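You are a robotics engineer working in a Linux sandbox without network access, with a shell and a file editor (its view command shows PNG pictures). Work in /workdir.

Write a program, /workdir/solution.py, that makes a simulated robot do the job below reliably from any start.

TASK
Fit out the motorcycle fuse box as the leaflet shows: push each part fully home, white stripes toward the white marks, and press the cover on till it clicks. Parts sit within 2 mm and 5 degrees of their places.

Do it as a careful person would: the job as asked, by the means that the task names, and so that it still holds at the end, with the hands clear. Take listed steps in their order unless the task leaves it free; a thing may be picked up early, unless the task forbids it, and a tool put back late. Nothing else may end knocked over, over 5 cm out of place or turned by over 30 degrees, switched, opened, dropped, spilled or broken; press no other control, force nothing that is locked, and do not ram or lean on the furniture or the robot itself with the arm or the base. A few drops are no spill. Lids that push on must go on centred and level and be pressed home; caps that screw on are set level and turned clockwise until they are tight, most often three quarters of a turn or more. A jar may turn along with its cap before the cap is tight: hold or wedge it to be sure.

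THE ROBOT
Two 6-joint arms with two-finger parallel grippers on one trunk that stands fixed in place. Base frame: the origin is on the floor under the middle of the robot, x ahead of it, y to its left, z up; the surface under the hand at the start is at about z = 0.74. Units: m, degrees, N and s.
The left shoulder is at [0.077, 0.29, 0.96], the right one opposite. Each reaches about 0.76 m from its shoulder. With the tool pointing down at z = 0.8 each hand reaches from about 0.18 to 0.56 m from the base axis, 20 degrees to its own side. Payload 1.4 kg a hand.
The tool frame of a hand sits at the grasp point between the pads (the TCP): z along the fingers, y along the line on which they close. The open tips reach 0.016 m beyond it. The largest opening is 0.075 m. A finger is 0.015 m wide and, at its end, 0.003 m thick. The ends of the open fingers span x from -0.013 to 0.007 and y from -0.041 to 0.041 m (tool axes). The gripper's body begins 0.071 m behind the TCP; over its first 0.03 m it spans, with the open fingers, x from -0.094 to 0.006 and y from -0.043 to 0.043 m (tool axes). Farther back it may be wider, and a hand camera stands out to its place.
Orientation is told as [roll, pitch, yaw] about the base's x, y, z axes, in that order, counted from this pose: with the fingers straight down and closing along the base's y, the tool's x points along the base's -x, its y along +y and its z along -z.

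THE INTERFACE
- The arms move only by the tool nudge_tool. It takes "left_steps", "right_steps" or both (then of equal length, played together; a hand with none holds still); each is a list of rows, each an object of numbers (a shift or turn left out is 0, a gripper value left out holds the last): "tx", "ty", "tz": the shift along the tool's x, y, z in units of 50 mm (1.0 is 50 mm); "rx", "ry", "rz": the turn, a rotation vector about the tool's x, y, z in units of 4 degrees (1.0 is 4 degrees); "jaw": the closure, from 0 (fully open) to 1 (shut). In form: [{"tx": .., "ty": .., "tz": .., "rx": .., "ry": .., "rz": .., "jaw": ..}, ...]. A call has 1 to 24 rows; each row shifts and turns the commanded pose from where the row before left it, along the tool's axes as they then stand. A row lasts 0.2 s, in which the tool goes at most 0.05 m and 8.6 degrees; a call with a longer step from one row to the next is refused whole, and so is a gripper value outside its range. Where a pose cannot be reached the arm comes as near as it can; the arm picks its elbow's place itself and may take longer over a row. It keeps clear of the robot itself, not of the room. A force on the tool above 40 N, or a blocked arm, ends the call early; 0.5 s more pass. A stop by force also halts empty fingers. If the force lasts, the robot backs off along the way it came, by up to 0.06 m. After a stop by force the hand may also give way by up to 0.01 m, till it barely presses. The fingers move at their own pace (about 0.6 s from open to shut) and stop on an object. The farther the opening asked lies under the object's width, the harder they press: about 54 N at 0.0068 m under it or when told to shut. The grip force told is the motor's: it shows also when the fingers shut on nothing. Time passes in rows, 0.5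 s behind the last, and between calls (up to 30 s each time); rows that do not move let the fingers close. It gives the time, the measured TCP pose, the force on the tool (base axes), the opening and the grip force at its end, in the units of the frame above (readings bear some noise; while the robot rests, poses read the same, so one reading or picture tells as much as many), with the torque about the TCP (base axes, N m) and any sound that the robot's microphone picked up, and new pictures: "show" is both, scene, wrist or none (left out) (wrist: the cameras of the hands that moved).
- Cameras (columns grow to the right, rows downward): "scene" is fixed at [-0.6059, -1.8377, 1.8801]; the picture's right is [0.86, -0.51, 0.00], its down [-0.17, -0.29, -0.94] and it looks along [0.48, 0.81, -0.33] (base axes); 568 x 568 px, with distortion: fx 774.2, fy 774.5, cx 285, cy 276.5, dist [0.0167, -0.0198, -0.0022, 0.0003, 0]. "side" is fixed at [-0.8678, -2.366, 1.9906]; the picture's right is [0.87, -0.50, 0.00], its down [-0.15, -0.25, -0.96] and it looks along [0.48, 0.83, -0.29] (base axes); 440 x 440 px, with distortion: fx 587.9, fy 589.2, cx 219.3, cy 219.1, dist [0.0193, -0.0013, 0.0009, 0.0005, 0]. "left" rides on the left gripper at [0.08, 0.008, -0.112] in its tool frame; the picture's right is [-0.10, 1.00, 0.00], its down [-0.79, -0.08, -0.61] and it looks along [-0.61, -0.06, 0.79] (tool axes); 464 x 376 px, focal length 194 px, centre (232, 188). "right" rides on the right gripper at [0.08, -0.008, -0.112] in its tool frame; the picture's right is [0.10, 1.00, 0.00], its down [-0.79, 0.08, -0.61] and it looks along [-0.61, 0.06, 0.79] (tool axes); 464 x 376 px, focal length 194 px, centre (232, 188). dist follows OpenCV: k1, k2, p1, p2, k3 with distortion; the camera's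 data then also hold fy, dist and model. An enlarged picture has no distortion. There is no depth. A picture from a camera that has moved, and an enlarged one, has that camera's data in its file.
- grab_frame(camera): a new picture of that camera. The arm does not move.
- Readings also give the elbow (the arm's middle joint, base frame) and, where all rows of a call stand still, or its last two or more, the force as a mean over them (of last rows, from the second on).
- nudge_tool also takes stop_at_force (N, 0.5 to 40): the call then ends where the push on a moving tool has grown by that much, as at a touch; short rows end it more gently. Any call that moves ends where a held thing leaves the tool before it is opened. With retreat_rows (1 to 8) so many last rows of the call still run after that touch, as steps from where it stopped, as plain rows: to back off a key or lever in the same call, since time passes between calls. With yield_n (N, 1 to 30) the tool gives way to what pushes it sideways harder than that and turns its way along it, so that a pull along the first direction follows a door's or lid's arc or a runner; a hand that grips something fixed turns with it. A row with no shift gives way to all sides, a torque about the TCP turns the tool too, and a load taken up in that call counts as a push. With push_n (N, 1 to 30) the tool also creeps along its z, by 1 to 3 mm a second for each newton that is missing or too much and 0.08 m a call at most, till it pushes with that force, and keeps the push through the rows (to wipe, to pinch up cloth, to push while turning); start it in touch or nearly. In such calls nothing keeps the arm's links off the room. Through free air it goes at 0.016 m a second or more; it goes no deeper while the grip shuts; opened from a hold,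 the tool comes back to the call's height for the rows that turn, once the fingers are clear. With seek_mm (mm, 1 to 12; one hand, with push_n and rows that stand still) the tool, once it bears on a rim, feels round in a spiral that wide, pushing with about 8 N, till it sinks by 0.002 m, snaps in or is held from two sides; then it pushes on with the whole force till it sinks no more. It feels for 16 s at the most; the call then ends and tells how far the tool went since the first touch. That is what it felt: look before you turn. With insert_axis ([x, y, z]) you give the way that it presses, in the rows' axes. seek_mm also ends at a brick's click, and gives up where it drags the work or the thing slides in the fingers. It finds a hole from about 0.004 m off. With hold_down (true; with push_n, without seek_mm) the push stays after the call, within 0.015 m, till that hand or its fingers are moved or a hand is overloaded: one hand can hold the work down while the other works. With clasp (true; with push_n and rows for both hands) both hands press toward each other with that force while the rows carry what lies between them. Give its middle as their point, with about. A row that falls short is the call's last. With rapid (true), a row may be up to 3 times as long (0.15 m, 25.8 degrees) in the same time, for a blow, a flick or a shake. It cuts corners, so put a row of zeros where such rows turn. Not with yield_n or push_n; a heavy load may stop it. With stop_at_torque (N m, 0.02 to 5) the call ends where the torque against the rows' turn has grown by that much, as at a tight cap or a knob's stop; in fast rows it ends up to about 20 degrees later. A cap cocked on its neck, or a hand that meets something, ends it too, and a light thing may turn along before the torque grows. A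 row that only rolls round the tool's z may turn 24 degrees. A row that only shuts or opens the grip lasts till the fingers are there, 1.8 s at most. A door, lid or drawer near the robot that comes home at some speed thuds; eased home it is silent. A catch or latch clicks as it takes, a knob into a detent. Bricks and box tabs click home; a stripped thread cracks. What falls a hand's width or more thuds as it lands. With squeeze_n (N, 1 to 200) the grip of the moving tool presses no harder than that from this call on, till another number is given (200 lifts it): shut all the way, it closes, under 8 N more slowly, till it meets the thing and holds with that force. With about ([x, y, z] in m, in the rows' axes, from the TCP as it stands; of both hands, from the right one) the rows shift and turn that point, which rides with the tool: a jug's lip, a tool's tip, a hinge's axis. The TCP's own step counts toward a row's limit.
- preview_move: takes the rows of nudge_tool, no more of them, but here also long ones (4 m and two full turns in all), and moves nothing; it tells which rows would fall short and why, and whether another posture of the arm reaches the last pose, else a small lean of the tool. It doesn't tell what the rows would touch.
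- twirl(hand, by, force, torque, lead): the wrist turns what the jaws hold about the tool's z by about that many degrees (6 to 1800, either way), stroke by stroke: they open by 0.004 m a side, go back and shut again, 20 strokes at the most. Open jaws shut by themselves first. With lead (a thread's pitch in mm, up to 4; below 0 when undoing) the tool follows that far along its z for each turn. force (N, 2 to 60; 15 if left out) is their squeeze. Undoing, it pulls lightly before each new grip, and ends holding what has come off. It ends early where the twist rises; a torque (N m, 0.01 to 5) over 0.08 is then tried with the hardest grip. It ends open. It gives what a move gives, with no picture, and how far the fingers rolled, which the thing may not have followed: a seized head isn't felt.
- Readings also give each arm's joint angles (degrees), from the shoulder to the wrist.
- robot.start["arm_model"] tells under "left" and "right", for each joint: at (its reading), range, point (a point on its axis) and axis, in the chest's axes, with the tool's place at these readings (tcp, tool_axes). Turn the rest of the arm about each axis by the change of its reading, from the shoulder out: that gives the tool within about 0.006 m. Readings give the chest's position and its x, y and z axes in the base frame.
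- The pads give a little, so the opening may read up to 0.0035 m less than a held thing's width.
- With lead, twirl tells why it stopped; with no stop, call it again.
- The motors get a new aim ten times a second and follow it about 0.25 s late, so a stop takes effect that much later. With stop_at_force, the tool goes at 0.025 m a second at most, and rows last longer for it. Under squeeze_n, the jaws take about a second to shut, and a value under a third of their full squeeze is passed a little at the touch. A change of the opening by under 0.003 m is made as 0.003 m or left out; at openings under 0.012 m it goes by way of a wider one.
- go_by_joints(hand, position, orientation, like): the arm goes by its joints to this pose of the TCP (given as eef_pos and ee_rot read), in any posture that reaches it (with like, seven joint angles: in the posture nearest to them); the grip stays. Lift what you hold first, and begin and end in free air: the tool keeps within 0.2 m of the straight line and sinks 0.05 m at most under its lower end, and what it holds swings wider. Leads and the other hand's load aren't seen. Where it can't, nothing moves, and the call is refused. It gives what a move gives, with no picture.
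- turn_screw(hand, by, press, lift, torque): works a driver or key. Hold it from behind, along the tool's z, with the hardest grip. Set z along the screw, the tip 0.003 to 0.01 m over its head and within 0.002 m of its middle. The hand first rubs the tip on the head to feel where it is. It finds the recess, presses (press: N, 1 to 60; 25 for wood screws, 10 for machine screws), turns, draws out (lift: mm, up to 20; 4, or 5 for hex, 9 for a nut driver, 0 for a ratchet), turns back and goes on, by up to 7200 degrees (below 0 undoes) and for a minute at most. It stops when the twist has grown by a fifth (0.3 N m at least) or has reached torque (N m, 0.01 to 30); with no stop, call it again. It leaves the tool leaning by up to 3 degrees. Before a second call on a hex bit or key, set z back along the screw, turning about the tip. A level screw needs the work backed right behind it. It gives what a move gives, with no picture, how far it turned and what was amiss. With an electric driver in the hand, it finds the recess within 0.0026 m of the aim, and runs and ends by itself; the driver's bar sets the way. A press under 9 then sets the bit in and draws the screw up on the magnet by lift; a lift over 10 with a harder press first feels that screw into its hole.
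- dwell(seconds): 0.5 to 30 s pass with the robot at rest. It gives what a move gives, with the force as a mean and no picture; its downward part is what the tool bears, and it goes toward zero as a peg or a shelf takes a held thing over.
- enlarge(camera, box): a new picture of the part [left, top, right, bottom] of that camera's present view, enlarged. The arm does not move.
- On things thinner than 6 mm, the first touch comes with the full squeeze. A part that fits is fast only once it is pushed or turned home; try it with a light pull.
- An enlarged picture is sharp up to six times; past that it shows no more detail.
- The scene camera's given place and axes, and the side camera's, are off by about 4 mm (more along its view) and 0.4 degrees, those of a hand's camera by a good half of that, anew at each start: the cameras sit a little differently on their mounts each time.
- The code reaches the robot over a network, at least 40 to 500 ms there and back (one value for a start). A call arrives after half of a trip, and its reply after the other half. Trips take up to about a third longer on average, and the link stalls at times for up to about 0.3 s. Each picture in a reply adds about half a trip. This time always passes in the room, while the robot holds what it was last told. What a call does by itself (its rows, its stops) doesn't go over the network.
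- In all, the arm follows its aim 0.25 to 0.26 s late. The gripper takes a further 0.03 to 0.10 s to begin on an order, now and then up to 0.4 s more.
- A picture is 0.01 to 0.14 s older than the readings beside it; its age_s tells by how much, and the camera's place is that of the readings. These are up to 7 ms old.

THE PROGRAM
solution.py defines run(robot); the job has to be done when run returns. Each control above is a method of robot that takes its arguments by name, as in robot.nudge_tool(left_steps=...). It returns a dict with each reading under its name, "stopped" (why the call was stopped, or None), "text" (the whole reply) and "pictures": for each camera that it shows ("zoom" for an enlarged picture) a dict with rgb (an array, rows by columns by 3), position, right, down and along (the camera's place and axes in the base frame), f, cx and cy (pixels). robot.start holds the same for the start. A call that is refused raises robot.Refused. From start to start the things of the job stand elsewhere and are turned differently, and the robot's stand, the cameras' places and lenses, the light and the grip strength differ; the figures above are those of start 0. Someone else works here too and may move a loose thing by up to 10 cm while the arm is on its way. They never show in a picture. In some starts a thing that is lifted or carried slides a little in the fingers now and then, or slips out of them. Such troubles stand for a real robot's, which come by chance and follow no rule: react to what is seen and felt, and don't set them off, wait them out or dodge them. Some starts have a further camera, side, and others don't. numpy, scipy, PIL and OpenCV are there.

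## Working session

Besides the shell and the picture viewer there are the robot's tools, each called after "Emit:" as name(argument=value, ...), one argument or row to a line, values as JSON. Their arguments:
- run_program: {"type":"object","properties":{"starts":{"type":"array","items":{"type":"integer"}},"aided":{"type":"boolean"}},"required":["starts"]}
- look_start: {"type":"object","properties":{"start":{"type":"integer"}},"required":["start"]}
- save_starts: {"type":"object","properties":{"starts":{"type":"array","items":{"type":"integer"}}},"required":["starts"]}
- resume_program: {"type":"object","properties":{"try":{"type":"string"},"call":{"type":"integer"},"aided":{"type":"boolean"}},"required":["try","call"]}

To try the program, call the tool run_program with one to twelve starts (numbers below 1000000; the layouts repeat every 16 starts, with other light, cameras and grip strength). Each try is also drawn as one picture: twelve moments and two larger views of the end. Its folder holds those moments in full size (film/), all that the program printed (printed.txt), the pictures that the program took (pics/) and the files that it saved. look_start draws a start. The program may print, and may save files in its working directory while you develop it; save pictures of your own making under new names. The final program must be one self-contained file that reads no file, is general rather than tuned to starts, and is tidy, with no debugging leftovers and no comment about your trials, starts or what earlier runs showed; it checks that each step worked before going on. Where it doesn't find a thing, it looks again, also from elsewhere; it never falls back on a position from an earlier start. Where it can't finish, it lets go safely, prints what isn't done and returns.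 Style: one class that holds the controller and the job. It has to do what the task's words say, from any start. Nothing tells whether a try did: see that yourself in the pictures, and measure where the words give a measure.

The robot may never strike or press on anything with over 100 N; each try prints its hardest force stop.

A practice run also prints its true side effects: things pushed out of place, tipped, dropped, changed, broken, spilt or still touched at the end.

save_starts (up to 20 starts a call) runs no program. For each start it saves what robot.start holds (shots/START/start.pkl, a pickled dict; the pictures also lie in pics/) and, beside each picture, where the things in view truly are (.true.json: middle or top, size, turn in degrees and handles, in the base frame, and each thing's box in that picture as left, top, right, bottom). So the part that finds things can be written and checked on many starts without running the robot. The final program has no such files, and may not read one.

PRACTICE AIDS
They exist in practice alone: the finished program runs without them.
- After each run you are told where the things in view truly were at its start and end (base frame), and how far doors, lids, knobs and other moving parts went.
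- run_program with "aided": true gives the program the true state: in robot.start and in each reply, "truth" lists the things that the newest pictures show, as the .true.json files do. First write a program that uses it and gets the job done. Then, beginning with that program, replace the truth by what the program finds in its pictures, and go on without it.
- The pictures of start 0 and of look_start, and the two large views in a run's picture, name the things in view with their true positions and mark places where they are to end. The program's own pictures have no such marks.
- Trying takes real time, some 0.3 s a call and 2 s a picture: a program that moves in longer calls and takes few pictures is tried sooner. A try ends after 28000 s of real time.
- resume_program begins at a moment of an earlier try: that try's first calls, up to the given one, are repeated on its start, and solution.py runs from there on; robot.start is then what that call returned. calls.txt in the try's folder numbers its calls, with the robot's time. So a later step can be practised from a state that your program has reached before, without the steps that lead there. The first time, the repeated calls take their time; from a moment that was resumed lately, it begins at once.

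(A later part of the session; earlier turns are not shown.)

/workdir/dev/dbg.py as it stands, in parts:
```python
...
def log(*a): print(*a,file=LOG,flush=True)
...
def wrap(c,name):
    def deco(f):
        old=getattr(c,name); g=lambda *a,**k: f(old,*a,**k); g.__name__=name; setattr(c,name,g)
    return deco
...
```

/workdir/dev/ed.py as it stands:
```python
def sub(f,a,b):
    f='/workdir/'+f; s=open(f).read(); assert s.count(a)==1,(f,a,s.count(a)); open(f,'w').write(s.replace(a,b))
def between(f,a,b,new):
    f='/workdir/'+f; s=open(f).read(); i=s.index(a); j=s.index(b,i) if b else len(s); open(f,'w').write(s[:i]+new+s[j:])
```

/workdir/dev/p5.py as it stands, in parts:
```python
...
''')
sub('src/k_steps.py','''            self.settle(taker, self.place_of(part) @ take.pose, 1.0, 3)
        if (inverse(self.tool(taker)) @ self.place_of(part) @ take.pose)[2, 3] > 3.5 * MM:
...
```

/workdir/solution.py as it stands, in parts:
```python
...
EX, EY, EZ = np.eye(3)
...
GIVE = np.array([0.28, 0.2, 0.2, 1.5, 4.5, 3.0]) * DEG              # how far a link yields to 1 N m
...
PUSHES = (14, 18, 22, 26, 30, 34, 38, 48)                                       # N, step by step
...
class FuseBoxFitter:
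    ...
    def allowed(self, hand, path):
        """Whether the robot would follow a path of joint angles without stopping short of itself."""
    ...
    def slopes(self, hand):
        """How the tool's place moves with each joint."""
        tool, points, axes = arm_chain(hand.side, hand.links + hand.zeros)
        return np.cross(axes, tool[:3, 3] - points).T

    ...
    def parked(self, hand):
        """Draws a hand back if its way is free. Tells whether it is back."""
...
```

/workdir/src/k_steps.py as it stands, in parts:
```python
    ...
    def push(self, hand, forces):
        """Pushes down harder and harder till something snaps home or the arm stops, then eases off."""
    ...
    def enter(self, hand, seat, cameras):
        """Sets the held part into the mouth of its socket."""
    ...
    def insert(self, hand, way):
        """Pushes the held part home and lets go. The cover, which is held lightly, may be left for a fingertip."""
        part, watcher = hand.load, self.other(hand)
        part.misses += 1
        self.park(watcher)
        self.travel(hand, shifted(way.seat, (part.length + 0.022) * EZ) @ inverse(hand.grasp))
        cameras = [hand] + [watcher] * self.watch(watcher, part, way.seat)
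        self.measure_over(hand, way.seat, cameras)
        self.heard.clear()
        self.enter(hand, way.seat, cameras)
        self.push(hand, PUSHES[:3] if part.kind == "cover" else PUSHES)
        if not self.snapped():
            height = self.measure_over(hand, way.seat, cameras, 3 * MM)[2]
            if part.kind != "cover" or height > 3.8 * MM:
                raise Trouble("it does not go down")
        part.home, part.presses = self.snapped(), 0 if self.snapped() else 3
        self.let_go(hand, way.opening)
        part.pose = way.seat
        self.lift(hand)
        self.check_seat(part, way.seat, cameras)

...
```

```bash
cd /workdir && cat src/i_plan.py src/j_track.py
```

```text
    # ------------------------------------------------------------ planning

    def strain(self, hand, poses):
        """A cost that grows near the joints' limits and near postures that failed, and is infinite out of reach."""
        spare = self.spare(hand, poses)
        cost = (1 - spare / (20 * DEG)).clip(0) ** 2
        for own, links in self.shunned:
            if own is hand:
                cost = cost + np.exp(-(((self.links_for(hand, poses) - links) / (20 * DEG)) ** 2).sum(axis=-1))
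        return np.where(spare > 2 * DEG, cost, np.inf)

    def access(self, hand, place, width, things):
        """The cost of coming down on a tool pose from above, and the opening that there is room for."""
        strain = self.strain(hand, np.array([place, shifted(place, RISE * EZ)])).max()
        if np.isfinite(strain):
            for extra, cost in ((14, 0), (9, 0.3), (5, 1.0)):
                opening = min(width + extra * MM, 0.075)
                gap = self.clearance(hand, place, things, opening)
                if gap > 0.2 * MM:
                    cramp = max(0, 1 - self.clearance(hand, place, [TRUNK], opening) / 0.025)
                    return strain + cost + 2 * cramp, opening
        return np.inf, None

    def pick_access(self, hand, part, place, hold, things):
        """Like access, for a hold on a part at this pose, and dearer where the camera will not see the part."""
        cost, opening = self.access(hand, place @ hold.pose, hold.width, things)
        if np.isfinite(cost):
            eye, middle = (place @ hold.pose @ hand.eye)[:3, 3], apply(place, part.middle[None])
            cost += sum(0.7 * hidden_by(things, eye + rise * EZ, middle)[0] for rise in (RISE, NEAR))
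        return cost, opening

    def seat_cost(self, part, hold):
        """How ill a hold suits pushing a part in."""
        if hold.pose[2, 2] > -0.45 or abs(hold.pose[2, 1]) > 0.3 or hold.area < 4:
            return np.inf
        off_centre = abs(hold.spot @ np.cross(hold.pose[:3, 1], EZ)) / (0.1 if part.kind == "cover" else 0.012)
        lean, sideways = np.arccos(min(1, -hold.pose[2, 2])) / (50 * DEG), abs(hold.pose[1, 2])
        return 40 / hold.area + lean ** 3 + 6 * sideways ** 2 + off_centre

    def seating(self, hand, part, hold):
        """The cheapest way to put a part home with this hold."""
        if hand.name not in hold.seating:
            best, grip = Record(cost=np.inf, take=None), self.seat_cost(part, hold)
            for seat in seats_of(part) if np.isfinite(grip) else ():
                place, things = self.box.pose @ seat @ hold.pose, self.things(part, *self.hands) + self.furniture
                cost, opening = self.access(hand, place, hold.width, things)
                if grip + cost < best.cost and self.clearance(hand, place, things, hold.width) > MM:
                    best = Record(cost=grip + cost, take=None, seat=self.box.pose @ seat, opening=opening)
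            hold.seating[hand.name] = best
        return hold.seating[hand.name]

    def seat_holds(self, hand, part):
        """The holds with which a hand reaches a part's seat, with their least costs, the cheapest first."""
        if not part.seat_holds:
            angles = {"flasher": range(0, 180, 20), "cover": (0,)}.get(part.kind, (0, 90))
            found = holds(part, [turn(a * DEG * EZ) @ EX for a in angles], (EZ, 1.5 * MM), -EZ, range(-56, 57, 7))
            poses, grips = np.array([hold.pose for hold in found]), [self.seat_cost(part, hold) for hold in found]
            for own in self.hands:
                costs = grips + np.min([self.strain(own, self.box.pose @ seat @ poses) for seat in seats_of(part)], axis=0)
                order = [k for k in np.argsort(costs)[:500] if np.isfinite(costs[k])]
                marks = [apply(found[k].pose, finger_marks(found[k].width + 5 * MM)) for k in order]
                part.seat_holds[own.name] = Record(costs=costs[order], holds=[found[k] for k in order],
                                                   marks=np.array(marks, np.float32).reshape(-1, *finger_marks(0).shape))
        return part.seat_holds[hand.name]

    def finger_gap(self, giver, give, take):
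        """How near the hands come to each other while a part changes from one hold to the other."""
        taker, least = self.other(giver), 1.0
        for loose_give, back_give, loose_take, back_take in (
                (0, 0, 0, 0), (0, 0, 10, 0), (8, 0, 0, 0), (0, 0, 10, 14), (8, 14, 0, 0), (0, 0, 10, 30), (8, 30, 0, 0)):
            gap = gaps(self.gripper(giver, give.width + loose_give * MM), drawn_back(give.pose, back_give * MM),
                       self.gripper(taker, take.width + loose_take * MM), drawn_back(take.pose, back_take * MM))
            least = min(least, (gap - HAND_MARGINS - HAND_MARGINS[:, None]).min())
            if least < MM:
                break
        return least

    def meeting(self, giver, part, give, take):
        """A pose of the part in free air at which both hands reach it with these holds, and its cost."""
        taker = self.other(giver)
        spots = np.array(list(itertools.product((0.36, 0.43), (-0.1, 0, 0.1), (TABLE + 0.09, TABLE + 0.15))))
        places = np.tile(np.eye(4), (len(spots) * len(TURNS), 1, 1))
        places[:, :3, :3], places[:, :3, 3] = np.tile(TURNS, (len(spots), 1, 1)), np.repeat(spots, len(TURNS), axis=0)
        costs = 4 * (places[:, 2, 3] - TABLE - 0.09)
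        for hand, hold in ((giver, give), (taker, take)):
            for back in (0, RISE):
                costs = costs + self.strain(hand, places @ drawn_back(hold.pose, back)) / 2
                places, costs = places[np.isfinite(costs)], costs[np.isfinite(costs)]
            sights = places[:, :3, :3] @ unit(part.shape.middle - (hold.pose @ hand.eye)[:3, 3])
            costs = costs + 0.25 * (1 + sights[:, 2])
        things = self.things(part, *self.hands) + self.furniture + [LOW_AIR]
        for k in np.argsort(costs)[:25]:
            tools = places[k] @ give.pose, places[k] @ take.pose
            if (self.arms_apart(giver, self.links_for(giver, tools[0]), self.links_for(taker, tools[1])) > 0.01
                    and all(self.clearance(hand, tool, things, 0.075) > 12 * MM
                            for hand, tool in zip((giver, taker), tools))):
                return places[k], costs[k]
        return None, np.inf

    def onward(self, hand, part, hold):
        """The cheapest way home for a part held like this: straight on, or by way of the other hand."""
        if hand.name not in hold.onward:
            taker, best, searches = self.other(hand), self.seating(hand, part, hold), 0
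            takes, fingers = self.seat_holds(taker, part), self.gripper(hand, hold.width)
            count = np.searchsorted(takes.costs, best.cost - HANDING - 0.2) if part.kind != "cover" else 0
            ends = fingers.first_planes
            planes = (fingers.planes[:ends[4]] @ inverse(hold.pose)).astype(np.float32)
            near = np.maximum.reduceat(takes.marks[:count] @ planes[:, :3].T + planes[:, 3], ends[:4], axis=2)
            near = near.min(axis=(1, 2), initial=1.0)
            bounds = takes.costs[:count] + handing_cost(near)
            for k in np.argsort(bounds):
                if bounds[k] + 0.3 >= best.cost or searches == 3:
                    break
                take = takes.holds[k]
                cost = self.seating(taker, part, take).cost
                if cost + HANDING + 0.3 >= best.cost:
                    continue
                cost += handing_cost(self.finger_gap(hand, hold, take))
                if cost + 0.3 < best.cost:
                    place, extra = self.meeting(hand, part, hold, take)
                    searches += 1
                    if cost + extra < best.cost:
                        best = Record(cost=cost + extra, take=take, meeting=place)
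            hold.onward[hand.name] = best
        return hold.onward[hand.name]

    def least_onward(self, hand, part, hold):
        """About the least that the way home can cost, known without working it out."""
        if hand.name in hold.onward:
            return hold.onward[hand.name].cost
        handed = HANDING + 0.7 + self.seat_holds(self.other(hand), part).costs.min(initial=np.inf)
        return min(self.seat_cost(part, hold) + 0.1, handed)

    def table_holds(self, part, askew=False):
        """Holds for a part as it lies, with their costs. Those askew, on its corners or blades, only serve to move it."""
        up = part.pose[2, :3]
        closings = [axis for axis in (EX, EZ if part.kind == "cover" else EY) if abs(axis @ up) < 0.72]
        if part.kind == "flasher":
            closings = [unit(np.cross(up, EZ))] if abs(up[2]) < 0.7 else [
                turn(a * DEG * EZ) @ EX for a in range(0, 180, 30)]
        square = min(closings, key=lambda axis: abs(axis @ up))
        if askew:
            closings = [turn(up * a * DEG) @ square for a in range(-80, 91, 10) if a and part.kind != "cover"]
        tilts = [way * tilt for tilt in (7, 14, 21, 28, 35, 39, 43, 47, 51, 55, 60) for way in (1, -1)] + [0]
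        found = []
        for hold in holds(part, closings, (up, (part.shape.corners @ up).min() + 0.5 * MM), -up, tilts):
            hold.askew, along = askew, hold.pose[:3, 1] @ square
            wedge = 2 * abs(along) * np.sqrt(abs(1 - along ** 2)) * overhang(part, hold) if askew else 0
            if hold.width < 0.069 and wedge < 12 * MM:
                lean = np.arccos(np.clip(-hold.pose[:3, 2] @ up, -1, 1))
                found.append((20 / hold.area + np.linalg.norm(hold.spot) / (4 * part.shape.radius)
                              + (lean / (60 * DEG)) ** 2 + 0.5 * askew + wedge / (5 * MM), hold))
        return found

    def picks(self, place, found):
        """The (cost, hand, hold) that are in reach for a part at this pose, the cheapest first."""
        picks = []
        for hand in self.hands if found else ():
            strains = self.strain(hand, place @ np.array([hold.pose for _, hold in found]))
            picks += [(cost, strain, hand, hold) for (cost, hold), strain in zip(found, strains) if np.isfinite(strain)]
        return [(cost, hand, hold) for cost, _, hand, hold in sorted(picks, key=lambda p: p[0] + p[1])]

    def best_pick(self, part, place, found, limit=np.inf):
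        """The cheapest of these holds with which a part at this pose gets home."""
        things, best = self.things(part, *self.hands) + self.furniture, None
        for cost, hand, hold in self.picks(place, found):
            least = cost + self.least_onward(hand, part, hold)
            if least < limit:
                extra, opening = self.pick_access(hand, part, place, hold, things)
                if least + extra < limit and cost + extra + self.onward(hand, part, hold).cost < limit:
                    limit = cost + extra + self.onward(hand, part, hold).cost
                    best = Record(cost=limit, hand=hand, hold=hold, opening=opening)
        return best

    def free_places(self, part, up):
        """Poses in which a part can be laid on the free table in front of the robot, and what each costs."""
        things = self.things(part, *self.hands) + self.furniture[2:]
        reach = round(part.shape.radius / MM)
        yard = shape([drum([(reach, 0), (reach, 30)], sides=8)])
        spots = [(room(yard, pose(None, (x, y, TABLE)), things).min(), x, y)
                 for x in np.arange(0.3, 0.5, 0.03) for y in np.arange(-0.33, 0.34, 0.03)]
        spots = [(max(0, 1 - gap / 0.05) + 1.5 * abs(y) + 3 * abs(x - 0.37), x, y) for gap, x, y in spots if gap > 0.008]
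        spots = sorted(spots)[:40]
        turned = [resting(part, up, yaw) for yaw in np.arange(24) * 15 * DEG]
        return (np.array([shifted(place, (x, y, TABLE)) for _, x, y in spots for place in turned]),
                np.repeat([cost for cost, _, _ in spots], len(turned)))

    def first_picks(self, part, place, found, count=8):
        """Some unlike ways to get hold of a part at this pose, whatever comes next."""
        things, firsts = self.things(part, *self.hands) + self.furniture, []
        for cost, hand, hold in self.picks(place, found):
            if all(hand is not f.hand or apart(f.hold.pose, hold.pose)[1] > 25 * DEG for f in firsts):
                extra, opening = self.pick_access(hand, part, place, hold, things)
                if np.isfinite(extra):
                    firsts.append(Record(cost=cost + extra, hand=hand, hold=hold, opening=opening))
            if len(firsts) == count:
                break
        return firsts

    def best_move(self, part, firsts, found):
        """Of these picks the one, and the place to lay the part flat if any, from which it gets home most cheaply."""
        if not firsts:
            return None
        places, costs = self.free_places(part, stable_up(part, part.pose))
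        things = self.things(part, *self.hands) + self.furniture
        values, limit = np.full(len(places), UNPLANNED), np.inf
        for cost, hold in sorted(found, key=lambda f: f[0]):
            for hand in self.hands:
                if cost + self.least_onward(hand, part, hold) < limit:
                    strains = self.strain(hand, places @ hold.pose)
                    if np.isfinite(self.access(hand, places[strains.argmin()] @ hold.pose, hold.width, [BENCH])[0]):
                        totals = cost + self.onward(hand, part, hold).cost + strains
                        values, limit = np.minimum(values, totals), min(limit, totals.min() + 0.3)
        totals = np.array([first.cost + self.strain(first.hand, places @ first.hold.pose) for first in firsts])
        totals = totals + 0.5 * costs + values
        best, tried = None, 0
        for i, k in zip(*np.unravel_index(np.argsort(totals, axis=None)[:400], totals.shape)):
            if not np.isfinite(totals[i, k]) or tried == 12 or (best and totals[i, k] + 0.1 > best.cost):
                break
            first = firsts[i]
            extra, opening = self.access(first.hand, places[k] @ first.hold.pose, first.hold.width, things)
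            if np.isfinite(extra):
                then, tried = self.best_pick(part, places[k], found, values[k] + 1.5), tried + 1
                cost = first.cost + extra + 0.5 * costs[k] + (then.cost if then else UNPLANNED)
                if not best or cost < best.cost:
                    best = Record(cost=cost, pick=first, place=places[k], opening=opening)
        return best or Record(cost=2 * UNPLANNED, pick=min(firsts, key=lambda first: first.cost), place=None)

    def fingertip_poses(self, part, point):
        """Unlike (hand, tool pose) with which shut fingertips press down on a point of a part, the best first."""
        poses = TOUCHES.copy()
        poses[:, :3, 3] += point
        things, found = self.things(part, *self.hands) + self.furniture, []
        for hand in self.hands:
            wrist = np.nan_to_num(self.links_for(hand, poses))[:, 4:]
            costs = (self.strain(hand, poses) + (np.arccos(-poses[:, 2, 2].clip(-1, 1)) / (45 * DEG)) ** 2
                     + np.abs(wrist) @ (1.5, 0.2))
            own = []
            for k in np.argsort(costs)[:min(300, np.isfinite(costs).sum())]:
                if (len(own) < 4 and all(apart(poses[k], place)[1] > 12 * DEG for _, _, place in own)
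                        and self.clearance(hand, shifted(poses[k], -3 * MM * EZ), things, 0) > 0):
                    own.append((costs[k], hand, poses[k]))
            found += own
        return [(hand, place) for _, hand, place in sorted(found, key=lambda f: f[0])]

    def best_drag(self, part):
        """How to slide a part along the table with a fingertip, to where it can be picked up or is nearer."""
        found, best = self.table_holds(part) + self.table_holds(part, askew=True), None
        others = self.things(part, *self.hands) + self.furniture[2:]
        things, start = others + self.furniture[:2], room(part.shape, part.pose, others).min()
        top = np.r_[apply(part.pose, part.middle)[:2], apply(part.pose, part.body)[:, 2].max()]
        touches = self.fingertip_poses(part, top)
        for length, way in itertools.product((0.03, 0.05, 0.08), range(60, 301, 15)):
            shift = length * turn(way * DEG * EZ) @ EX
            steps = np.linspace(0.2, 1.1, 6)[:, None] * shift
            free = [room(part.shape, shifted(part.pose, step), others).min() for step in steps]
            if min(free) < min(start - MM, 2 * MM):
                continue
            for hand, touch in touches:
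                if all(self.spare(hand, shifted(touch, step)) > 0
                       and self.clearance(hand, shifted(touch, step), things, 0) > 0 for step in steps):
                    firsts = self.first_picks(part, shifted(part.pose, shift), found, 3)
                    distance = min(np.linalg.norm(top + shift - shoulder(side)) for side in SIDES.values())
                    cost = (sum(([first.cost for first in firsts] + [5] * 3)[:3]) + 10 * distance + 10 * length
                            + 3 * max(0, 1 - free[-1] / 0.02))
                    if not best or cost < best.cost:
                        best = Record(cost=cost, hand=hand, touch=touch, shift=shift)
                    break
        return best

    # ------------------------------------------------------------ measuring parts

    def close_up(self, hand, part, place, margin=0.045):
        view = self.look(hand, apply(place, part.shape.middle), 2 * part.shape.radius + margin)
        view.blockers = self.things(part)
        return view

    def refit(self, part, place, view, prior, doubt, starts=None):
        """Fits a part that lies within doubt metres of a pose, across the line of sight."""
        scale = view.f / np.linalg.norm(place[:3, 3] - view.camera[:3, 3])
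        found = sorted((slide_search(part.shape, start, view, doubt * scale, 3) for start in starts or [place]),
                       key=lambda f: -f[0])
        return max((fit_edges(part.shape, start, [view], prior, place, CLOSING_IN, 4)
                    for start in [place] + [start for _, start in found[:4]]), key=evidence)

    def track(self, hand, part, place, prior, doubt, sure=True):
        """The pose of a part that should lie near this one, as a hand's camera sees it unless it is hidden."""
        fit = self.refit(part, place, self.close_up(hand, part, place), prior, doubt)
        if convincing(part, fit):
            return fit.pose
        if sure and fit.count > FEW_EDGES:
            raise Trouble("the part is not where it was")
        return place

    def still_holds(self, hand):
        return self.opening(hand) > max(0.4 * hand.width, hand.width - 5.5 * MM)

    def check_grasp(self, hand):
        """Measures how the part lies in the fingers, where it may have slid or turned."""
        part, tool = hand.load, self.tool(hand)
        if not self.still_holds(hand):
            raise Trouble("the part has left the fingers")
        place = self.place_of(part)
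        view, prior = self.close_up(hand, part, place), belief((2, 0.5, 2), (1.5, 6, 1.5), tool)
        fit = best_roll(part, self.refit(part, place, view, prior, 4 * MM), view, prior)
        if not convincing(part, fit):
            pivot = pose(None, apply(place, part.shape.middle))
            starts = [pivot @ pose(turn(tool[:3, 1] * a * DEG)) @ inverse(pivot) @ place for a in range(-60, 61, 10)]
            fit = self.refit(part, place, view, belief((6, 0.7, 6), (3, 30, 3), tool), 12 * MM, starts)
        if convincing(part, fit):
            hand.grasp = inverse(tool) @ fit.pose
            if apart(place, fit.pose)[1] > 15 * DEG:
                raise Trouble("it lies turned in the fingers")
        return convincing(part, fit)

    def watch(self, hand, part, seat):
        """Puts a hand where its camera sees the part go into this seat, from another side than the first hand."""
        worker = self.other(hand)
        above = shifted(seat, (2 * MM - part.shape.corners[:, 2].min()) * EZ)
        tool = above @ inverse(worker.grasp)
        point, own = seat[:3, 3] + 0.01 * EZ, (tool @ worker.eye)[:3, 3]
        poses = self.viewpoints(hand, point, (0.19, 0.24))
        poses = poses[np.linalg.norm(poses[:, :3, 3] - tool[:3, 3], axis=1) > 0.06]
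        eyes = (poses @ hand.eye)[:, :3, 3]
        things = self.things(part, *self.hands) + [(self.gripper(worker), tool)]
        marks = apply(above, np.vstack([part.shape.corners[::3], part.shape.corners[::5] * (1, 1, 0)]))
        merits = {}
        for eye in eyes:
            key = tuple(np.round(eye, 4))
            if key not in merits:
                way = unit(eye - point)
                merits[key] = (np.linalg.norm(np.cross(way, unit(own - point))) - 2 * abs(way[2] - 0.62)
                               - 2 * hidden_by(things, eye, marks).mean() - 3 * np.linalg.norm(eye - point))
        merit = np.array([merits[tuple(np.round(eye, 4))] for eye in eyes]) - self.strain(hand, poses)
        things += self.furniture + [LOW_AIR, (self.gripper(worker), shifted(tool, RISE * EZ))]
        worker_links = self.links_for(worker, tool)
        free = (place for place in poses[np.argsort(-merit)[:200]]
                if self.clearance(hand, place, things, 0.075) > 20 * MM
                and self.arms_apart(hand, self.links_for(hand, place), worker_links) > 0.024)
        return self.go_to_first(hand, free, 0.075)

    def place_over_box(self, part, hands, leeway=0.0):
        """Where a part is over the box, up to leeway higher than thought, as cameras see both at once; or None."""
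        place, found = self.place_of(part), None
        spread = (1.5, 1.5, 1.5 + leeway / MM)
        info = belief(spread, 1.5)
        for hand in hands:
            if part.kind == "cover":
                view = self.look(hand, apply(place, (-0.06 * EY, 0.06 * EY)), 0.09)
            else:
                view = self.look(hand, place[:3, 3], 2 * part.shape.radius + 0.07)
            view.blockers = self.things(self.box)
            box = fit_edges(self.box.shape, self.box.pose, [view], belief(1.5, 0.2), reaches=(12, 8, 6, 4, 3, 2, 2))
            doubt = 1.2
            if box.support > 0.6 and box.count > 30:
                view.camera, doubt = self.box.pose @ inverse(box.pose) @ view.camera, 0.25
            view.blockers = self.things(part)
            starts = [shifted(place, rise * EZ + slide * place[:3, 1]) for rise in np.arange(0, leeway + MM, 3 * MM)
                      for slide in ((0, -5 * MM, 5 * MM) if part.kind == "cover" else (0,))]
            fit = self.refit(part, place, view, belief(spread, 2), 3 * MM, starts)
            if convincing(part, fit):
                seen = np.linalg.inv(np.linalg.inv(fit.info) + np.linalg.inv(belief(doubt, 0.4)))
                # Depth is seen badly, and from the hand that holds it the cover's end is much like the box's rim.
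                vague = np.zeros((2, 6))
                vague[0, :3] = 1.5 * MM * unit(place[:3, 3] - view.camera[:3, 3])
                vague[1, :3] = 5 * MM * place[:3, 1] * (part.kind == "cover" and hand.load is part and len(hands) > 1)
                seen = np.linalg.inv(np.linalg.inv(seen) + vague.T @ vague)
                info = info + seen
                found = place = nudged(place, np.linalg.solve(info, seen @ twist_to(place, fit.pose)))
        return found

    def measure_over(self, hand, goal, cameras, leeway=0.0):
        """Measures the held part over the box. Gives the twist from a goal to the part."""
        place = self.place_over_box(hand.load, cameras, leeway)
        if place is not None:
            hand.grasp = inverse(self.tool(hand)) @ place
        elif not self.check_grasp(hand):
            raise Trouble("the part is not seen in the fingers")
        return twist_to(goal, self.place_of(hand.load))
```

```bash
cd /workdir && ls runs | tail -15 && cat dev/dbg.py | head -120 && cat dev/e20.py
```

```text
036_start126
036_start127
037_start128
037_start129
037_start130
037_start131
037_start132
037_start133
037_start134
037_start135
037_start136
037_start137
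037_start138
037_start139
038_start0
import sys


# ================= development only
import pickle, time
np.set_printoptions(suppress=True,linewidth=220,formatter={'float':lambda x:'%g'%(round(x,2)+0)})
def tw(a,b):
    t=twist_to(a,b); return np.r_[t[:3]*1000,t[3:]/DEG].round(1)
_n=[0]
def snap(view,items,tag):
    im=cv2.resize(view.rgb.clip(0,255).astype(np.uint8),None,fx=2,fy=2,interpolation=cv2.INTER_CUBIC); bl=view.blockers
    for (body,place),col in zip(items,[(255,0,0),(0,255,0),(0,255,255),(255,0,255)]*5):
        view.blockers=[b for b in bl if b[0] is not body]; l=outline(body,place,view,2.5)
        if l is not None:
            for u,v in np.round((l.pixels+0.5)*2-0.5).astype(int): im[v:v+2,u:u+2]=col
    view.blockers=bl; _n[0]+=1; cv2.imwrite('d%03d_%s.jpg'%(_n[0],tag.replace(' ','_')),im[...,::-1])
TN={'ignition module':'ignition module','diode':'brown diode','flasher':'flasher can','cover':'clear fuse cover'}
def truth_pose(part,t,roll=-115):
    az=(t['yaw']+{'fuse':180,'relay':180,'flasher':90}.get(part.kind,270))*DEG
    if part.kind=='cover' or t['tilt']<10: R=turn(EZ*(t['yaw']+90)*DEG)
    else:
        a={'fuse':90,'relay':-90,'flasher':roll}.get(part.kind,0)*DEG; u=np.array([np.cos(a),np.sin(a),0])
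        z=np.array([np.cos(az),np.sin(az),0]); R=np.array([EZ,np.cross(z,EZ),z]).T@np.array([u,np.cross(EZ,u),EZ])
    return pose(R,np.array(t['centre'])-R@part.shape.middle)

LOG=open('trace.txt','w'); REC=None if 'OFFLINE' in globals() else open('replies.pkl','wb')
def log(*a): print(*a,file=LOG,flush=True)
def seed(c,only=False):
    LAY=pickle.load(open('/workdir/dev/out/layouts.pkl','rb')); T=c.robot.start['truth']
    k=max(range(16),key=lambda k:sum(any(np.linalg.norm(np.array(t['centre'])-u['centre'])<0.003 for u in LAY[k]) for t in T)); L=list(LAY[k])
    if k==0: L.append(dict(name='purple blade fuse',centre=[0.664,-0.16,0.742],yaw=-157.,tilt=88))
    H=[t for t in L if 'holder' in t['name']]; t=[t for t in H if 'fuse' in t['name']]
    b=np.array(t[0]['centre'])+[0.017,-0.28,0] if t else np.array(H[0]['centre'])+[0.007,0.28,0]
    W=c.box.pose@inverse(pose(None,[b[0],b[1],TABLE])); c.W=W
    if only:
        out=[]
        for p in c.parts:
            n=TN.get(p.name,'black relay' if p.kind=='relay' else p.paint+' blade fuse'); t=[t for t in L if t['name']==n]
            if p.pose is None: out.append(p.name+' MISSING'); continue
            if not t: continue
            e=min((tw(W@truth_pose(p,u)@f,p.pose) for u in t for f in [pose(),pose(turn(np.pi*EZ))][:1+(p.kind not in KEYED)]),key=np.linalg.norm)
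            if np.linalg.norm(e[:3])>5 or np.linalg.norm(e[3:])>8: out.append('%s %s'%(p.name,e))
        return out,[h.pose is not None for h in c.holders]
    for t in H: c.furniture.append((shape([block(around(0,t['size'][0]*1000),around(0,t['size'][1]*1000),(-8,8))]),W@pose(turn(EZ*t['yaw']*DEG),t['centre'])))
    0 and c.furniture.append((shape([piece([(x,y,z) for y in (-110,230) for x,z in ((168,0),(230,210),(330,0))])],[(-.96,0,.28)]),c.box.pose))
    for p in c.parts:
        n=TN.get(p.name,'black relay' if p.kind=='relay' else p.paint+' blade fuse'); t=[t for t in L if t['name']==n]
        if t: L.remove(t[0]); p.pose=W@truth_pose(p,t[0])
def desc(h): return 'c%s z%s a%d p%s'%(np.round(h.pose[:3,1],1)+0,np.round(h.pose[:3,2],1)+0,h.area,(h.pose[:3,3]*1000).round().astype(int))
class Proxy:
    def __init__(s,robot): s.r=robot; s.start=robot.start; s.Refused=robot.Refused; s.n=0
    def __getattr__(s,k):
        f=getattr(s.r,k)
        def g(**a):
            s.n+=1
            if not REC: return f(**a)
            try: r=f(**a)
            except s.Refused as e: pickle.dump((s.n,k,a,str(e)),REC); raise
            q=dict(r); q['pictures']={c:{x:y for x,y in p.items() if x!='rgb'} for c,p in (r.get('pictures') or {}).items()}
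            pickle.dump((s.n,k,a,q),REC); REC.flush(); return r
        return g
def checkpoint(c,tag=''):
    st={k:v for k,v in c.__dict__.items() if k!='robot' and not callable(v)}
    st['reading']={k:v for k,v in c.reading.items() if k!='pictures'}; st['_start']=c.robot.start
    caches=[(p,p.seat_holds) for p in c.parts]
    for p,_ in caches: p.seat_holds={}
    pickle.dump(st,open('state_%04d.pkl'%c.robot.n,'wb')); log('## call',c.robot.n,tag)
    for p,v in caches: p.seat_holds=v
def restore(robot,path):
    st=pickle.load(open(path,'rb')); c=FuseBoxFitter.__new__(FuseBoxFitter); c.robot=Proxy(robot); c.robot.start=st.pop('_start'); c.__dict__.update(st)
    c.robot.n=int(path[-8:-4]); return c
def wrap(c,name):
    def deco(f):
        old=getattr(c,name); g=lambda *a,**k: f(old,*a,**k); g.__name__=name; setattr(c,name,g)
    return deco
def trace(c):
    @wrap(c,'refit')
    def _(old,part,place,view,*a,**k):
        f=old(part,place,view,*a,**k); who=sys._getframe(2).f_code.co_name
        if who=='review' and f.support>0.45: return f
        snap(view,[(part.shape,f.pose)],part.name[:6])
        log('  d%03d'%_n[0],who[:7],'s%.2f n%d'%(f.support,f.count),tw(place,f.pose)); return f
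    @wrap(c,'call')
    def _(old,control,**a):
        r=old(control,**a); x={k:v for k,v in a.items() if 'steps' not in k}
        if control=='enlarge':
            if 'heard' in r['text']: log('  heard in look')
            return r
        known=('eef_pos','ee_rot','contact_force','mean force','_torque:','grip_width','finger_force','joint angles','_elbow','chest','clock','stopped','stops so far','joints allow','head pan')
        extra=[l[:150] for l in r['text'].split('\n') if l and not any(k in l[:32] for k in known)]
        if r['stopped'] or extra or 'push_n' in x:
            h=([h for h in c.hands if h.name+'_steps' in a] or c.hands)[0]; st=(r['stopped'] or '')[11:]
            log('  call',c.robot.n,*['%s=%s'%(k[:7],v) for k,v in x.items()],'touch' if 'as much as was asked' in st else st[:160],extra or '',c.force(h).round(0),round(c.opening(h)*1000,1))
        return r
    @wrap(c,'search')
    def _(old,part,view,point):
        t=time.time(); f=old(part,view,point); snap(view,[(part.shape,f[0].pose)],'find '+part.name[:6]); log('  d%03d find'%_n[0],part.name,(point*1000).round()[:2],*['s%.2f e%d'%(x.support,evidence(x)) for x in f[:3]],'n%d'%f[0].count,'up',f[0].pose[2,:3].round(1),'z%.0f'%(1000*(apply(f[0].pose,part.shape.corners)[:,2].min()-TABLE)),shows_paint(view,part,f[0].pose),'%.0fs'%(time.time()-t)); return f
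    @wrap(c,'bear')
    def _(old,hand,force):
        r=old(hand,force); log('  bear',force,c.force(hand).round(0),hand.load and tw(c.box.pose@hand.load.seat,c.place_of(hand.load))[:5]); return r
    @wrap(c,'settle')
    def _(old,hand,goal,*a,**k):
        out=[tw(goal,c.tool(hand))]; cm=c.command
        def command(*a,**k):
            r=cm(*a,**k); out.append(tw(goal,c.tool(hand))); return r
        c.command=command
        try: return old(hand,goal,*a,**k)
        finally: del c.command; log('  settle',*['%s%s'%(t[:3],'R'*int(np.linalg.norm(t[3:])>1.3)) for t in out])
    @wrap(c,'close_on')
    def _(old,hand,part,hold,place):
        t=tw(hold.pose,inverse(place)@c.tool(hand)); F=c.force(hand).round(0)
        try: old(hand,part,hold,place)
        finally: snap(c.close_up(hand,part,place),[(part.shape,place),(c.gripper(hand),c.tool(hand))],'shut'); log('  d%03d shut at'%_n[0],t,F,round(c.opening(hand)*1000,1))
import sys
def steps(c):
    def note(name,show):
        @wrap(c,name)
        def _(old,*a,**k):
            log('>',name,'@%d'%c.robot.n,*show(*a,**k)); return old(*a,**k)
    note('pick_up',lambda p,k:(p.name,k.hand.name,desc(k.hold),round(k.cost,1),(p.pose[:3,3]*1000).round()))
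    note('hand_over',lambda h,w:(h.name,desc(hold_at(h.load,inverse(h.grasp),h.width)),'->',desc(w.take),round(w.cost,1)))
    note('insert',lambda h,w:(h.name,desc(hold_at(h.load,inverse(h.grasp),h.width)),round(w.cost,1),(c.links_for(h,w.seat@inverse(h.grasp))/DEG).round()))
    note('lay_down',lambda h,p,o:(h.name,(p[:3,3]*1000).round()))
    note('touch_down',lambda h,p,t,*a:(h.name,p.name,(c.links_for(h,t)/DEG).round()))
    note('put_aside',lambda h:(h.name,))
    note('drag',lambda p,k:(p.name,(p.pose[:3,3]*1000).round(),(k.shift*1000).round()))
    @wrap(c,'check_seat')
    def _(old,part,seat,cams):
        old(part,seat,cams); log('> seat',part.name,'HOME' if part.home else 'not home',c.heard)
    @wrap(c,'recover')
    def _(old,part=None):
        import traceback; e=sys.exc_info(); log('!! TROUBLE @%d'%c.robot.n,part and part.name,str(e[1])[:200],'/'.join(f.name for f in traceback.extract_tb(e[2]) if f.name not in ('_','<lambda>','attempt')))
        old(part)
    @wrap(c,'attempt')
    def _(old,tries,step,*a,**k):
        p=k.get('part')
        if p and p.home and not p.presses: return True
        if p: checkpoint(c,p.name+' t=%d cpu=%d'%(c.reading['clock'],time.process_time()))
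        return old(tries,step,*a,**k)
    @wrap(c,'place_over_box')
    def _(old,part,*a):
        r=old(part,*a); log('  over',None if r is None else min((tw(c.box.pose@s,r) for s in seats_of(part)),key=lambda t:abs(t[5]))); return r
def run(robot):
    c=FuseBoxFitter(Proxy(robot)); trace(c); steps(c); c.do_job(); log('## end t=%d cpu=%d'%(c.reading['clock'],time.process_time()))
```

```bash
cd /workdir && grep -n "" src/f_grasp.py | sed -n 1,131p
```

```text
1:
2:
3:# ---------------------------------------------------------------- ways to hold a part
4:
5:PAD = np.array([(7, 15), (-4, 15), (-16.5, 0), (-25, -13), (7, -13)]) * MM      # a finger's inner face: tool x, z
6:PAD_SIDES = ConvexHull(PAD).equations
7:TIPS = np.array([(7, 15.8), (-3.9, 15.8), (-16.6, 0), (-27, -13), (7.5, -13)]) * MM
8:HAND_MARGINS = np.array([0, 0, 1, 1, 2.5, 2.5, 4, 5, 5, 5]) * MM                # for each solid of a gripper
9:RISE, NEAR = 0.04, 0.016                                                        # heights of the looks on an approach
10:HANDING, UNPLANNED = 0.8, 12.0                                                  # costs of steps in a plan
11:LEAST_SUPPORT = {"can": 0.52, "slate": 0.8}                                      # of a fit, for a thing to count as found
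12:SQUEEZE = {"cover": 18}                                                         # N; other parts take the full squeeze
13:PUSHES = (14, 18, 22, 26, 30, 34, 38, 48)                                       # N, step by step
14:TURNS = Rotation.random(1500, 0).as_matrix()
15:
16:
17:def new_part(name, kind, paint, x=0, y=0):
18:    body = part_shape(kind, paint)
19:    points = np.vstack([p.points for p in body.solids if p.paint not in ("metal", "white")])
20:    return Record(name=name, kind=kind, paint=paint, shape=body, body=points, pose=None, last_seen=None,
21:                  home=False, presses=0, moves=0, handings=0, misses=0, seat_holds={},
22:                  middle=(points.min(axis=0) + points.max(axis=0)) / 2, length=-body.corners[:, 2].min(),
23:                  seat=pose(None, np.array([x, y, SOCKET_TOP]) * MM))
24:
25:
26:def hold_at(part, place, width):
27:    """A hold with the tool at this pose in the part's frame: how much of the pads bears on the part, and where."""
28:    points = part.body
29:    plane = place[:3, [0, 2]]
30:    face = cv2.convexHull(((points - place[:3, 3]) @ plane / MM).astype(np.float32))
31:    area, patch = cv2.intersectConvexConvex(face, (PAD / MM).astype(np.float32))
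32:    spot = place[:3, 3] + plane @ patch[:, 0].mean(axis=0) * MM - part.middle if area > 0 else np.zeros(3)
33:    return Record(pose=place, width=width, area=area, spot=spot, askew=False, seating={}, onward={})
34:
35:
36:def holds(part, closings, floor, toward, tilts):
37:    """Holds that close along these axes, tilted from pointing toward, with the fingers above a (normal, height)."""
38:    points, middle, found = part.body, part.middle, {}
39:    for closing in closings:
40:        span = (part.shape.corners if abs(closing[2]) > 0.3 else points) @ closing
41:        centre = middle + closing * ((span.max() + span.min()) / 2 - middle @ closing)
42:        straight = unit(toward - closing * (toward @ closing))
43:        rise = unit(floor[0] - closing * (floor[0] @ closing))
44:        aside = np.cross(closing, straight)
45:        for way, tilt in itertools.product((1, -1), tilts):
46:            rotation = frame(way * closing, turn(closing * tilt * DEG) @ straight)
47:            tips = TIPS @ rotation[:, [0, 2]].T
48:            lowest = (tips @ floor[0]).min() - abs(closing @ floor[0]) * (np.ptp(span) / 2 + 8 * MM)
49:            wide, deep = np.ptp(points @ aside), np.ptp(points @ straight)
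50:            for across, depth in itertools.product((0, 0.14, -0.14, 0.28, -0.28, 0.42, -0.42), (1, 0.67, 0.45)):
51:                position = centre + aside * (across * wide - tips[:2].mean(axis=0) @ aside)
52:                position = position + straight * (min(depth * deep, depth * 0.03) - deep / 2 - (tips @ straight).max())
53:                position = position + rise * max(0, floor[1] - lowest - position @ floor[0]) / (rise @ floor[0])
54:                key = (*closing, way, tilt, *np.round(position / (1.5 * MM)))
55:                if key not in found:
56:                    found[key] = hold_at(part, pose(rotation, position), np.ptp(span))
57:    return [hold for hold in found.values() if hold.area > 15]
58:
59:
60:def seats_of(part):
61:    """The poses in the box's frame at which a part is home."""
62:    return [part.seat, part.seat @ pose(turn(np.pi * EZ))][:1 + (part.kind not in KEYED)]
63:
64:
65:def drawn_back(place, distance):
66:    return shifted(place, -distance * place[:3, 2])
67:
68:
69:def finger_marks(opening):
70:    """Points along the edges of the fingers, in the tool's frame."""
71:    rim = np.vstack([np.linspace(a, b, 7) for a, b in zip(TIPS, np.roll(TIPS, -1, axis=0))])
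72:    return np.array([(x, way * (opening / 2 + out), z) for x, z in rim for way in (1, -1) for out in (0, 3 * MM)])
73:
74:
75:def overhang(part, hold):
76:    """How far the pads fall short of a part's outermost corners, so that they may squeeze it out."""
77:    points, short = apply(inverse(hold.pose), part.shape.corners), 0.0
78:    for reach in (points[:, 1], -points[:, 1]):
79:        ends = points[reach > reach.max() - 0.8 * MM][:, [0, 2]]
80:        marks = np.vstack(np.linspace(ends, ends.mean(axis=0), 3))
81:        short += max(0, (marks @ PAD_SIDES[:, :2].T + PAD_SIDES[:, 2]).max(axis=1).min())
82:    return short
83:
84:
85:def touches():
86:    """Tool poses in which the lowest edge of the shut fingertips lies at the origin."""
87:    tips, found = np.vstack([solid.points for solid in hand_shape(1, 0).solids[:2]]), []
88:    for bearing, pitch, roll in itertools.product(range(-70, 71, 7), range(0, 69, 4), (0, 90, -90)):
89:        rotation = turn(bearing * DEG * EZ) @ turn(-pitch * DEG * EY) @ FINGERS_DOWN @ turn(roll * DEG * EZ)
90:        points = tips @ rotation.T
91:        low = points[:, 2].min()
92:        middle = np.average(points, axis=0, weights=np.exp((low - points[:, 2]) / MM))
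93:        found.append(pose(rotation, -np.r_[middle[:2], low]))
94:    return np.array(found)
95:
96:
97:TOUCHES = touches()
98:
99:
100:def resting_axes(part):
101:    """The axes of a part that can point up while it lies at rest."""
102:    if part.kind == "flasher":
103:        return [turn(a * DEG * EZ) @ EX for a in range(0, 360, 30)] + [-EZ]
104:    if part.kind in ("relay", "module"):
105:        return [EX, -EX, EY, -EY, -EZ]
106:    return {"fuse": [EY, -EY], "diode": [EX, -EX, EY, -EY, -EZ]}.get(part.kind, [EZ])
107:
108:
109:def alike(part, a, b):
110:    """Whether a part at these two poses is turned about the same way, as far as one can tell."""
111:    flips = [pose(), pose(turn(np.pi * EZ))][:1 + (part.kind not in KEYED)]
112:    return min(apart(a @ flip, b)[1] for flip in flips) < 25 * DEG
113:
114:
115:def resting(part, up, yaw=0.0):
116:    """The pose of a part that lies with this axis up, with its middle over the origin of a level surface."""
117:    rotation = turn(yaw * EZ) @ frame(EX if abs(up[0]) < 0.7 else EY, up).T
118:    return pose(rotation, -(rotation @ part.shape.middle) * (1, 1, 0) - (part.shape.corners @ up).min() * EZ)
119:
120:
121:def stable_up(part, place):
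122:    """The axis of a part that will point up once it lies flat."""
123:    up = place[2, :3]
124:    if part.kind == "flasher" and abs(up[2]) < 0.7:
125:        return unit(up * (1, 1, 0))
126:    return np.eye(3)[np.abs(up).argmax()] * np.sign(up[np.abs(up).argmax()])
127:
128:
129:def handing_cost(gap):
130:    """The cost of a change of hands with this gap between them."""
131:    return np.where(gap >= MM, HANDING + 2 * np.clip(1 - gap / (4.5 * MM), 0, 1), np.inf)
```

```bash
cd /workdir && for s in 131 136 137; do echo == $s; grep -n -B7 -A4 "meet the other\|other arm" runs/037_start$s/trace.txt | cut -c1-230 | head -50; done; grep -c "other arm" runs/03[67]_*/trace.txt
```

```text
== 131
441-  d209 place_o s0.74 n87 [0.3 -0.3 -0.3 0.3 -0.4 -0.8]
442-  over [0.4 0.3 7.5 -0.4 -0.7 0.3]
443-  d210 place_o s0.79 n32 [0.3 0 0.6 0.3 0.2 0]
444-  d211 place_o s0.83 n68 [-0.3 -0.4 0.3 0.3 -0.3 -0.5]
445-  over [-0.1 0.2 5.8 -0.5 -1 0.2]
446-  bear 14 [0 0 14] [0.1 0.1 4.1 -0.5 -1.2]
447-  bear 18 [-4 -2 11] [0.8 0.5 5.1 -0.4 -1.3]
448:  call 1002  ['right hand out of reach, approached as far as the arm can: row 1 (row 1: the arm would meet the other arm; short by 0.007 m and 1.0 degrees)'] [-3 -2 12] 4.4
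449-  bear 3 [1 1 7] [0.8 0.4 5.6 -0.5 -1.2]
450-  bear 3 [0 0 1] [0.9 0.4 6.9 -0.4 -1.3]
451-  d212 place_o s0.79 n33 [-0.3 0 -2.9 0.2 0.2 0]
452-  d213 place_o s0.87 n67 [-0.5 -0.5 0.3 -0.2 0.2 -0.6]
--
521-  settle [0.3 2.3 -2] [-0.3 -0.4 -0.9]
522-  d248 place_o s0.76 n39 [-0.6 0.2 -0.7 0 0 0.7]
523-  d249 place_o s0.80 n78 [1.1 1 -0.4 0.4 0 0]
524-  over [-0.5 -0.5 7.3 -0.7 0.1 1.2]
525-  d250 place_o s0.81 n37 [-0.2 0.1 0 0 -0.2 0.2]
526-  d251 place_o s0.81 n61 [-0.1 0.8 0.4 -0.1 0.1 -0.3]
527-  over [1.3 0.4 4.1 -0.6 -0.2 1.3]
528:  call 1134  ['right hand out of reach, approached as far as the arm can: row 1 (row 1: the arm would meet the other arm; short by 0.003 m and 0.0 degrees)'] [0 1 10] 4.4
529-  bear 3 [-5 -1 -1] [2.4 0.9 5.4 0.6 -0.8]
530-  d252 place_o s0.70 n52 [0 -0.3 -2.5 -2.3 0 1.9]
531-  d253 place_o s0.83 n62 [-1.2 0.3 1.1 -0.3 -0.2 -0.7]
532-  over [1.7 0.6 3.5 -2.5 -0.7 2.9]
== 136
183-  settle [-0.5 0 0.5]
184-  d098 shut at [-0.4 -0.5 -0.1 -0.3 -0.1 -0.4] [0 0 1] 27.2
185-  d099 check_g s0.92 n224 [0 -1.1 -1.8 0.2 -0.1 0]
186-> insert @566 right c[0 1 0] z[0.6 0 -0.8] a131 p[-5  0 30] 0.7 [35 63 -37 36 -20 30]
187-  d100 place_o s0.86 n183 [-0.3 -0.6 -1 -0.1 -0.1 0]
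188-  d101 place_o s0.85 n136 [-0.8 -0.2 0.3 0.2 0 -0.1]
189-  over [-0.9 -1 32.2 0.3 -0.1 0.3]
190:  call 576  ['right hand out of reach, approached as far as the arm can: row 2 (row 2: the arm would meet the other arm; short by 0.009 m and 0.0 degrees)'] [0 -1 0] 27.2
191-!! TROUBLE @576 start relay the arm fell short fit/carry_on/insert/enter/aim_over/line/command
192-  d102 check_g s0.78 n225 [2.1 1.6 2.6 0.1 -0.2 -0.2]
193-> insert @580 right c[0 1 0] z[0.6 0 -0.8] a163 p[-6 -1 29] 1.6 [35 63 -37 36 -20 30]
194-  d103 place_o s0.87 n184 [-0.4 -1 -2.3 -0.1 0 0.1]
== 137
133-  settle [-0.8 0.4 -0.6]
134-  d079 shut at [0.9 0.2 0.5 0.2 0 -0.4] [-1 -1 1] 27.1
135-  d080 check_g s0.93 n228 [-0.3 -0.3 0.3 -0.5 -0.1 0.3]
136-> insert @380 right c[0 1 0] z[0.6 0 -0.8] a116 p[-3  0 31] 0.9 [34 62 -35 34 -16 28]
137-  d081 place_o s0.85 n182 [-0.1 -1.2 -1.3 -0.2 0 -0.6]
138-  d082 place_o s0.85 n124 [-0.8 -0.2 0.3 0.4 0.1 0.3]
139-  over [-2.9 -4.7 32.1 0 0.5 -0.4]
140:  call 389  ['right hand out of reach, approached as far as the arm can: row 3 (row 3: the arm would meet the other arm; short by 0.006 m and 0.0 degrees)'] [-2 -2 0] 27.1
141-!! TROUBLE @389 start relay the arm fell short fit/carry_on/insert/enter/aim_over/line/command
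142-  d083 check_g s0.86 n226 [0.9 1.2 2.5 0 -0.2 0.1]
143-> insert @393 right c[0 1 0] z[0.6 0 -0.8] a144 p[-2  0 30] 1.8 [34 62 -35 34 -16 28]
144-  d084 place_o s0.85 n181 [-0.4 -0.4 -3.2 -0.1 0 0]
--
437-  d219 track s0.85 n91 [0.1 -0.1 -0.7 0 0.1 0.3]
438-  settle [-3 -0.4 1.4] [-1 -0.9 1.7] [-0.2 -0.3 -0.3]
439-  settle [-1.3 0.6 0] [0.4 0.1 1]
440-  settle [0.2 0.2 0.7]
441-  d220 shut at [-0.1 -0.7 0.3 -0.4 -0.1 0] [-1 -1 0] 4.4
442-  d221 check_g s0.77 n57 [-0.1 0.1 -0.4 -1 0.8 0.2]
443-> insert @921 right c[0 -1 0] z[-0.2 0 -1] a35 p[ 2  0 24] 1.2 [27 59 -33 51 -3 25]
444:  call 927 row 19 (left hand): the arm was blocked (arm near the other arm); the commanded pose is now the measured one  [2 0 0] 74.8
445:!! TROUBLE @927 blue fuse stopped in row 19 (left hand): the arm was blocked (arm near the other arm); the commanded pose is now the measured one fit/carry_on/insert/watch/go_to_first/follow/command
446-  d222 check_g s0.84 n57 [-0.7 0 0.4 0.8 -1.2 -0.3]
447-> insert @930 right c[0 -1 0] z[-0.2 0 -1] a40 p[ 1  0 24] 2.1 [27 61 -38 55 -3 25]
448-  d223 place_o s0.81 n46 [-0.3 0.2 -0.3 0.3 0.4 -0.2]
449-  d224 place_o s0.90 n75 [0.4 0.7 -0.3 0.3 0.1 0.2]
runs/036_start113/trace.txt:1
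runs/036_start115/trace.txt:4
runs/036_start117/trace.txt:0
runs/036_start119/trace.txt:0
runs/036_start120/trace.txt:0
runs/036_start121/trace.txt:0
runs/036_start122/trace.txt:0
runs/036_start123/trace.txt:0
runs/036_start124/trace.txt:0
runs/036_start125/trace.txt:0
runs/036_start126/trace.txt:2
runs/036_start127/trace.txt:0
runs/037_start128/trace.txt:0
runs/037_start129/trace.txt:0
runs/037_start130/trace.txt:0
runs/037_start131/trace.txt:2
runs/037_start132/trace.txt:0
runs/037_start133/trace.txt:0
runs/037_start134/trace.txt:0
runs/037_start135/trace.txt:0
runs/037_start136/trace.txt:1
runs/037_start137/trace.txt:3
runs/037_start138/trace.txt:0
runs/037_start139/trace.txt:0
```

```bash
cd /workdir && cat > dev/p6.py <<'EOF'
import sys; sys.path.insert(0,'dev')
from ed import *
sub('src/k_steps.py','''        self.enter(hand, way.seat, cameras)
        self.push(''','''        self.enter(hand, way.seat, cameras)
        pushing = hand.links - GIVE * (PUSHES[-2] * EZ @ self.slopes(hand))
        if not self.allowed(hand, [pushing]) and self.parked(watcher):
            cameras = [hand]
        self.push(''')
sub('dev/e20.py','''    @wrap(c,'check_seat')''','''    @wrap(c,'allowed')
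    def _(old,hand,path):
        r=old(hand,path)
        if not r and sys._getframe(2).f_code.co_name=='insert': log('> push not allowed')
        return r
    @wrap(c,'check_seat')''')
EOF
python dev/p6.py && ./mk dev/dbg.py dev/e20.py && python -m pyflakes solution.py 2>/dev/null | head
```

```text
(no output)
```

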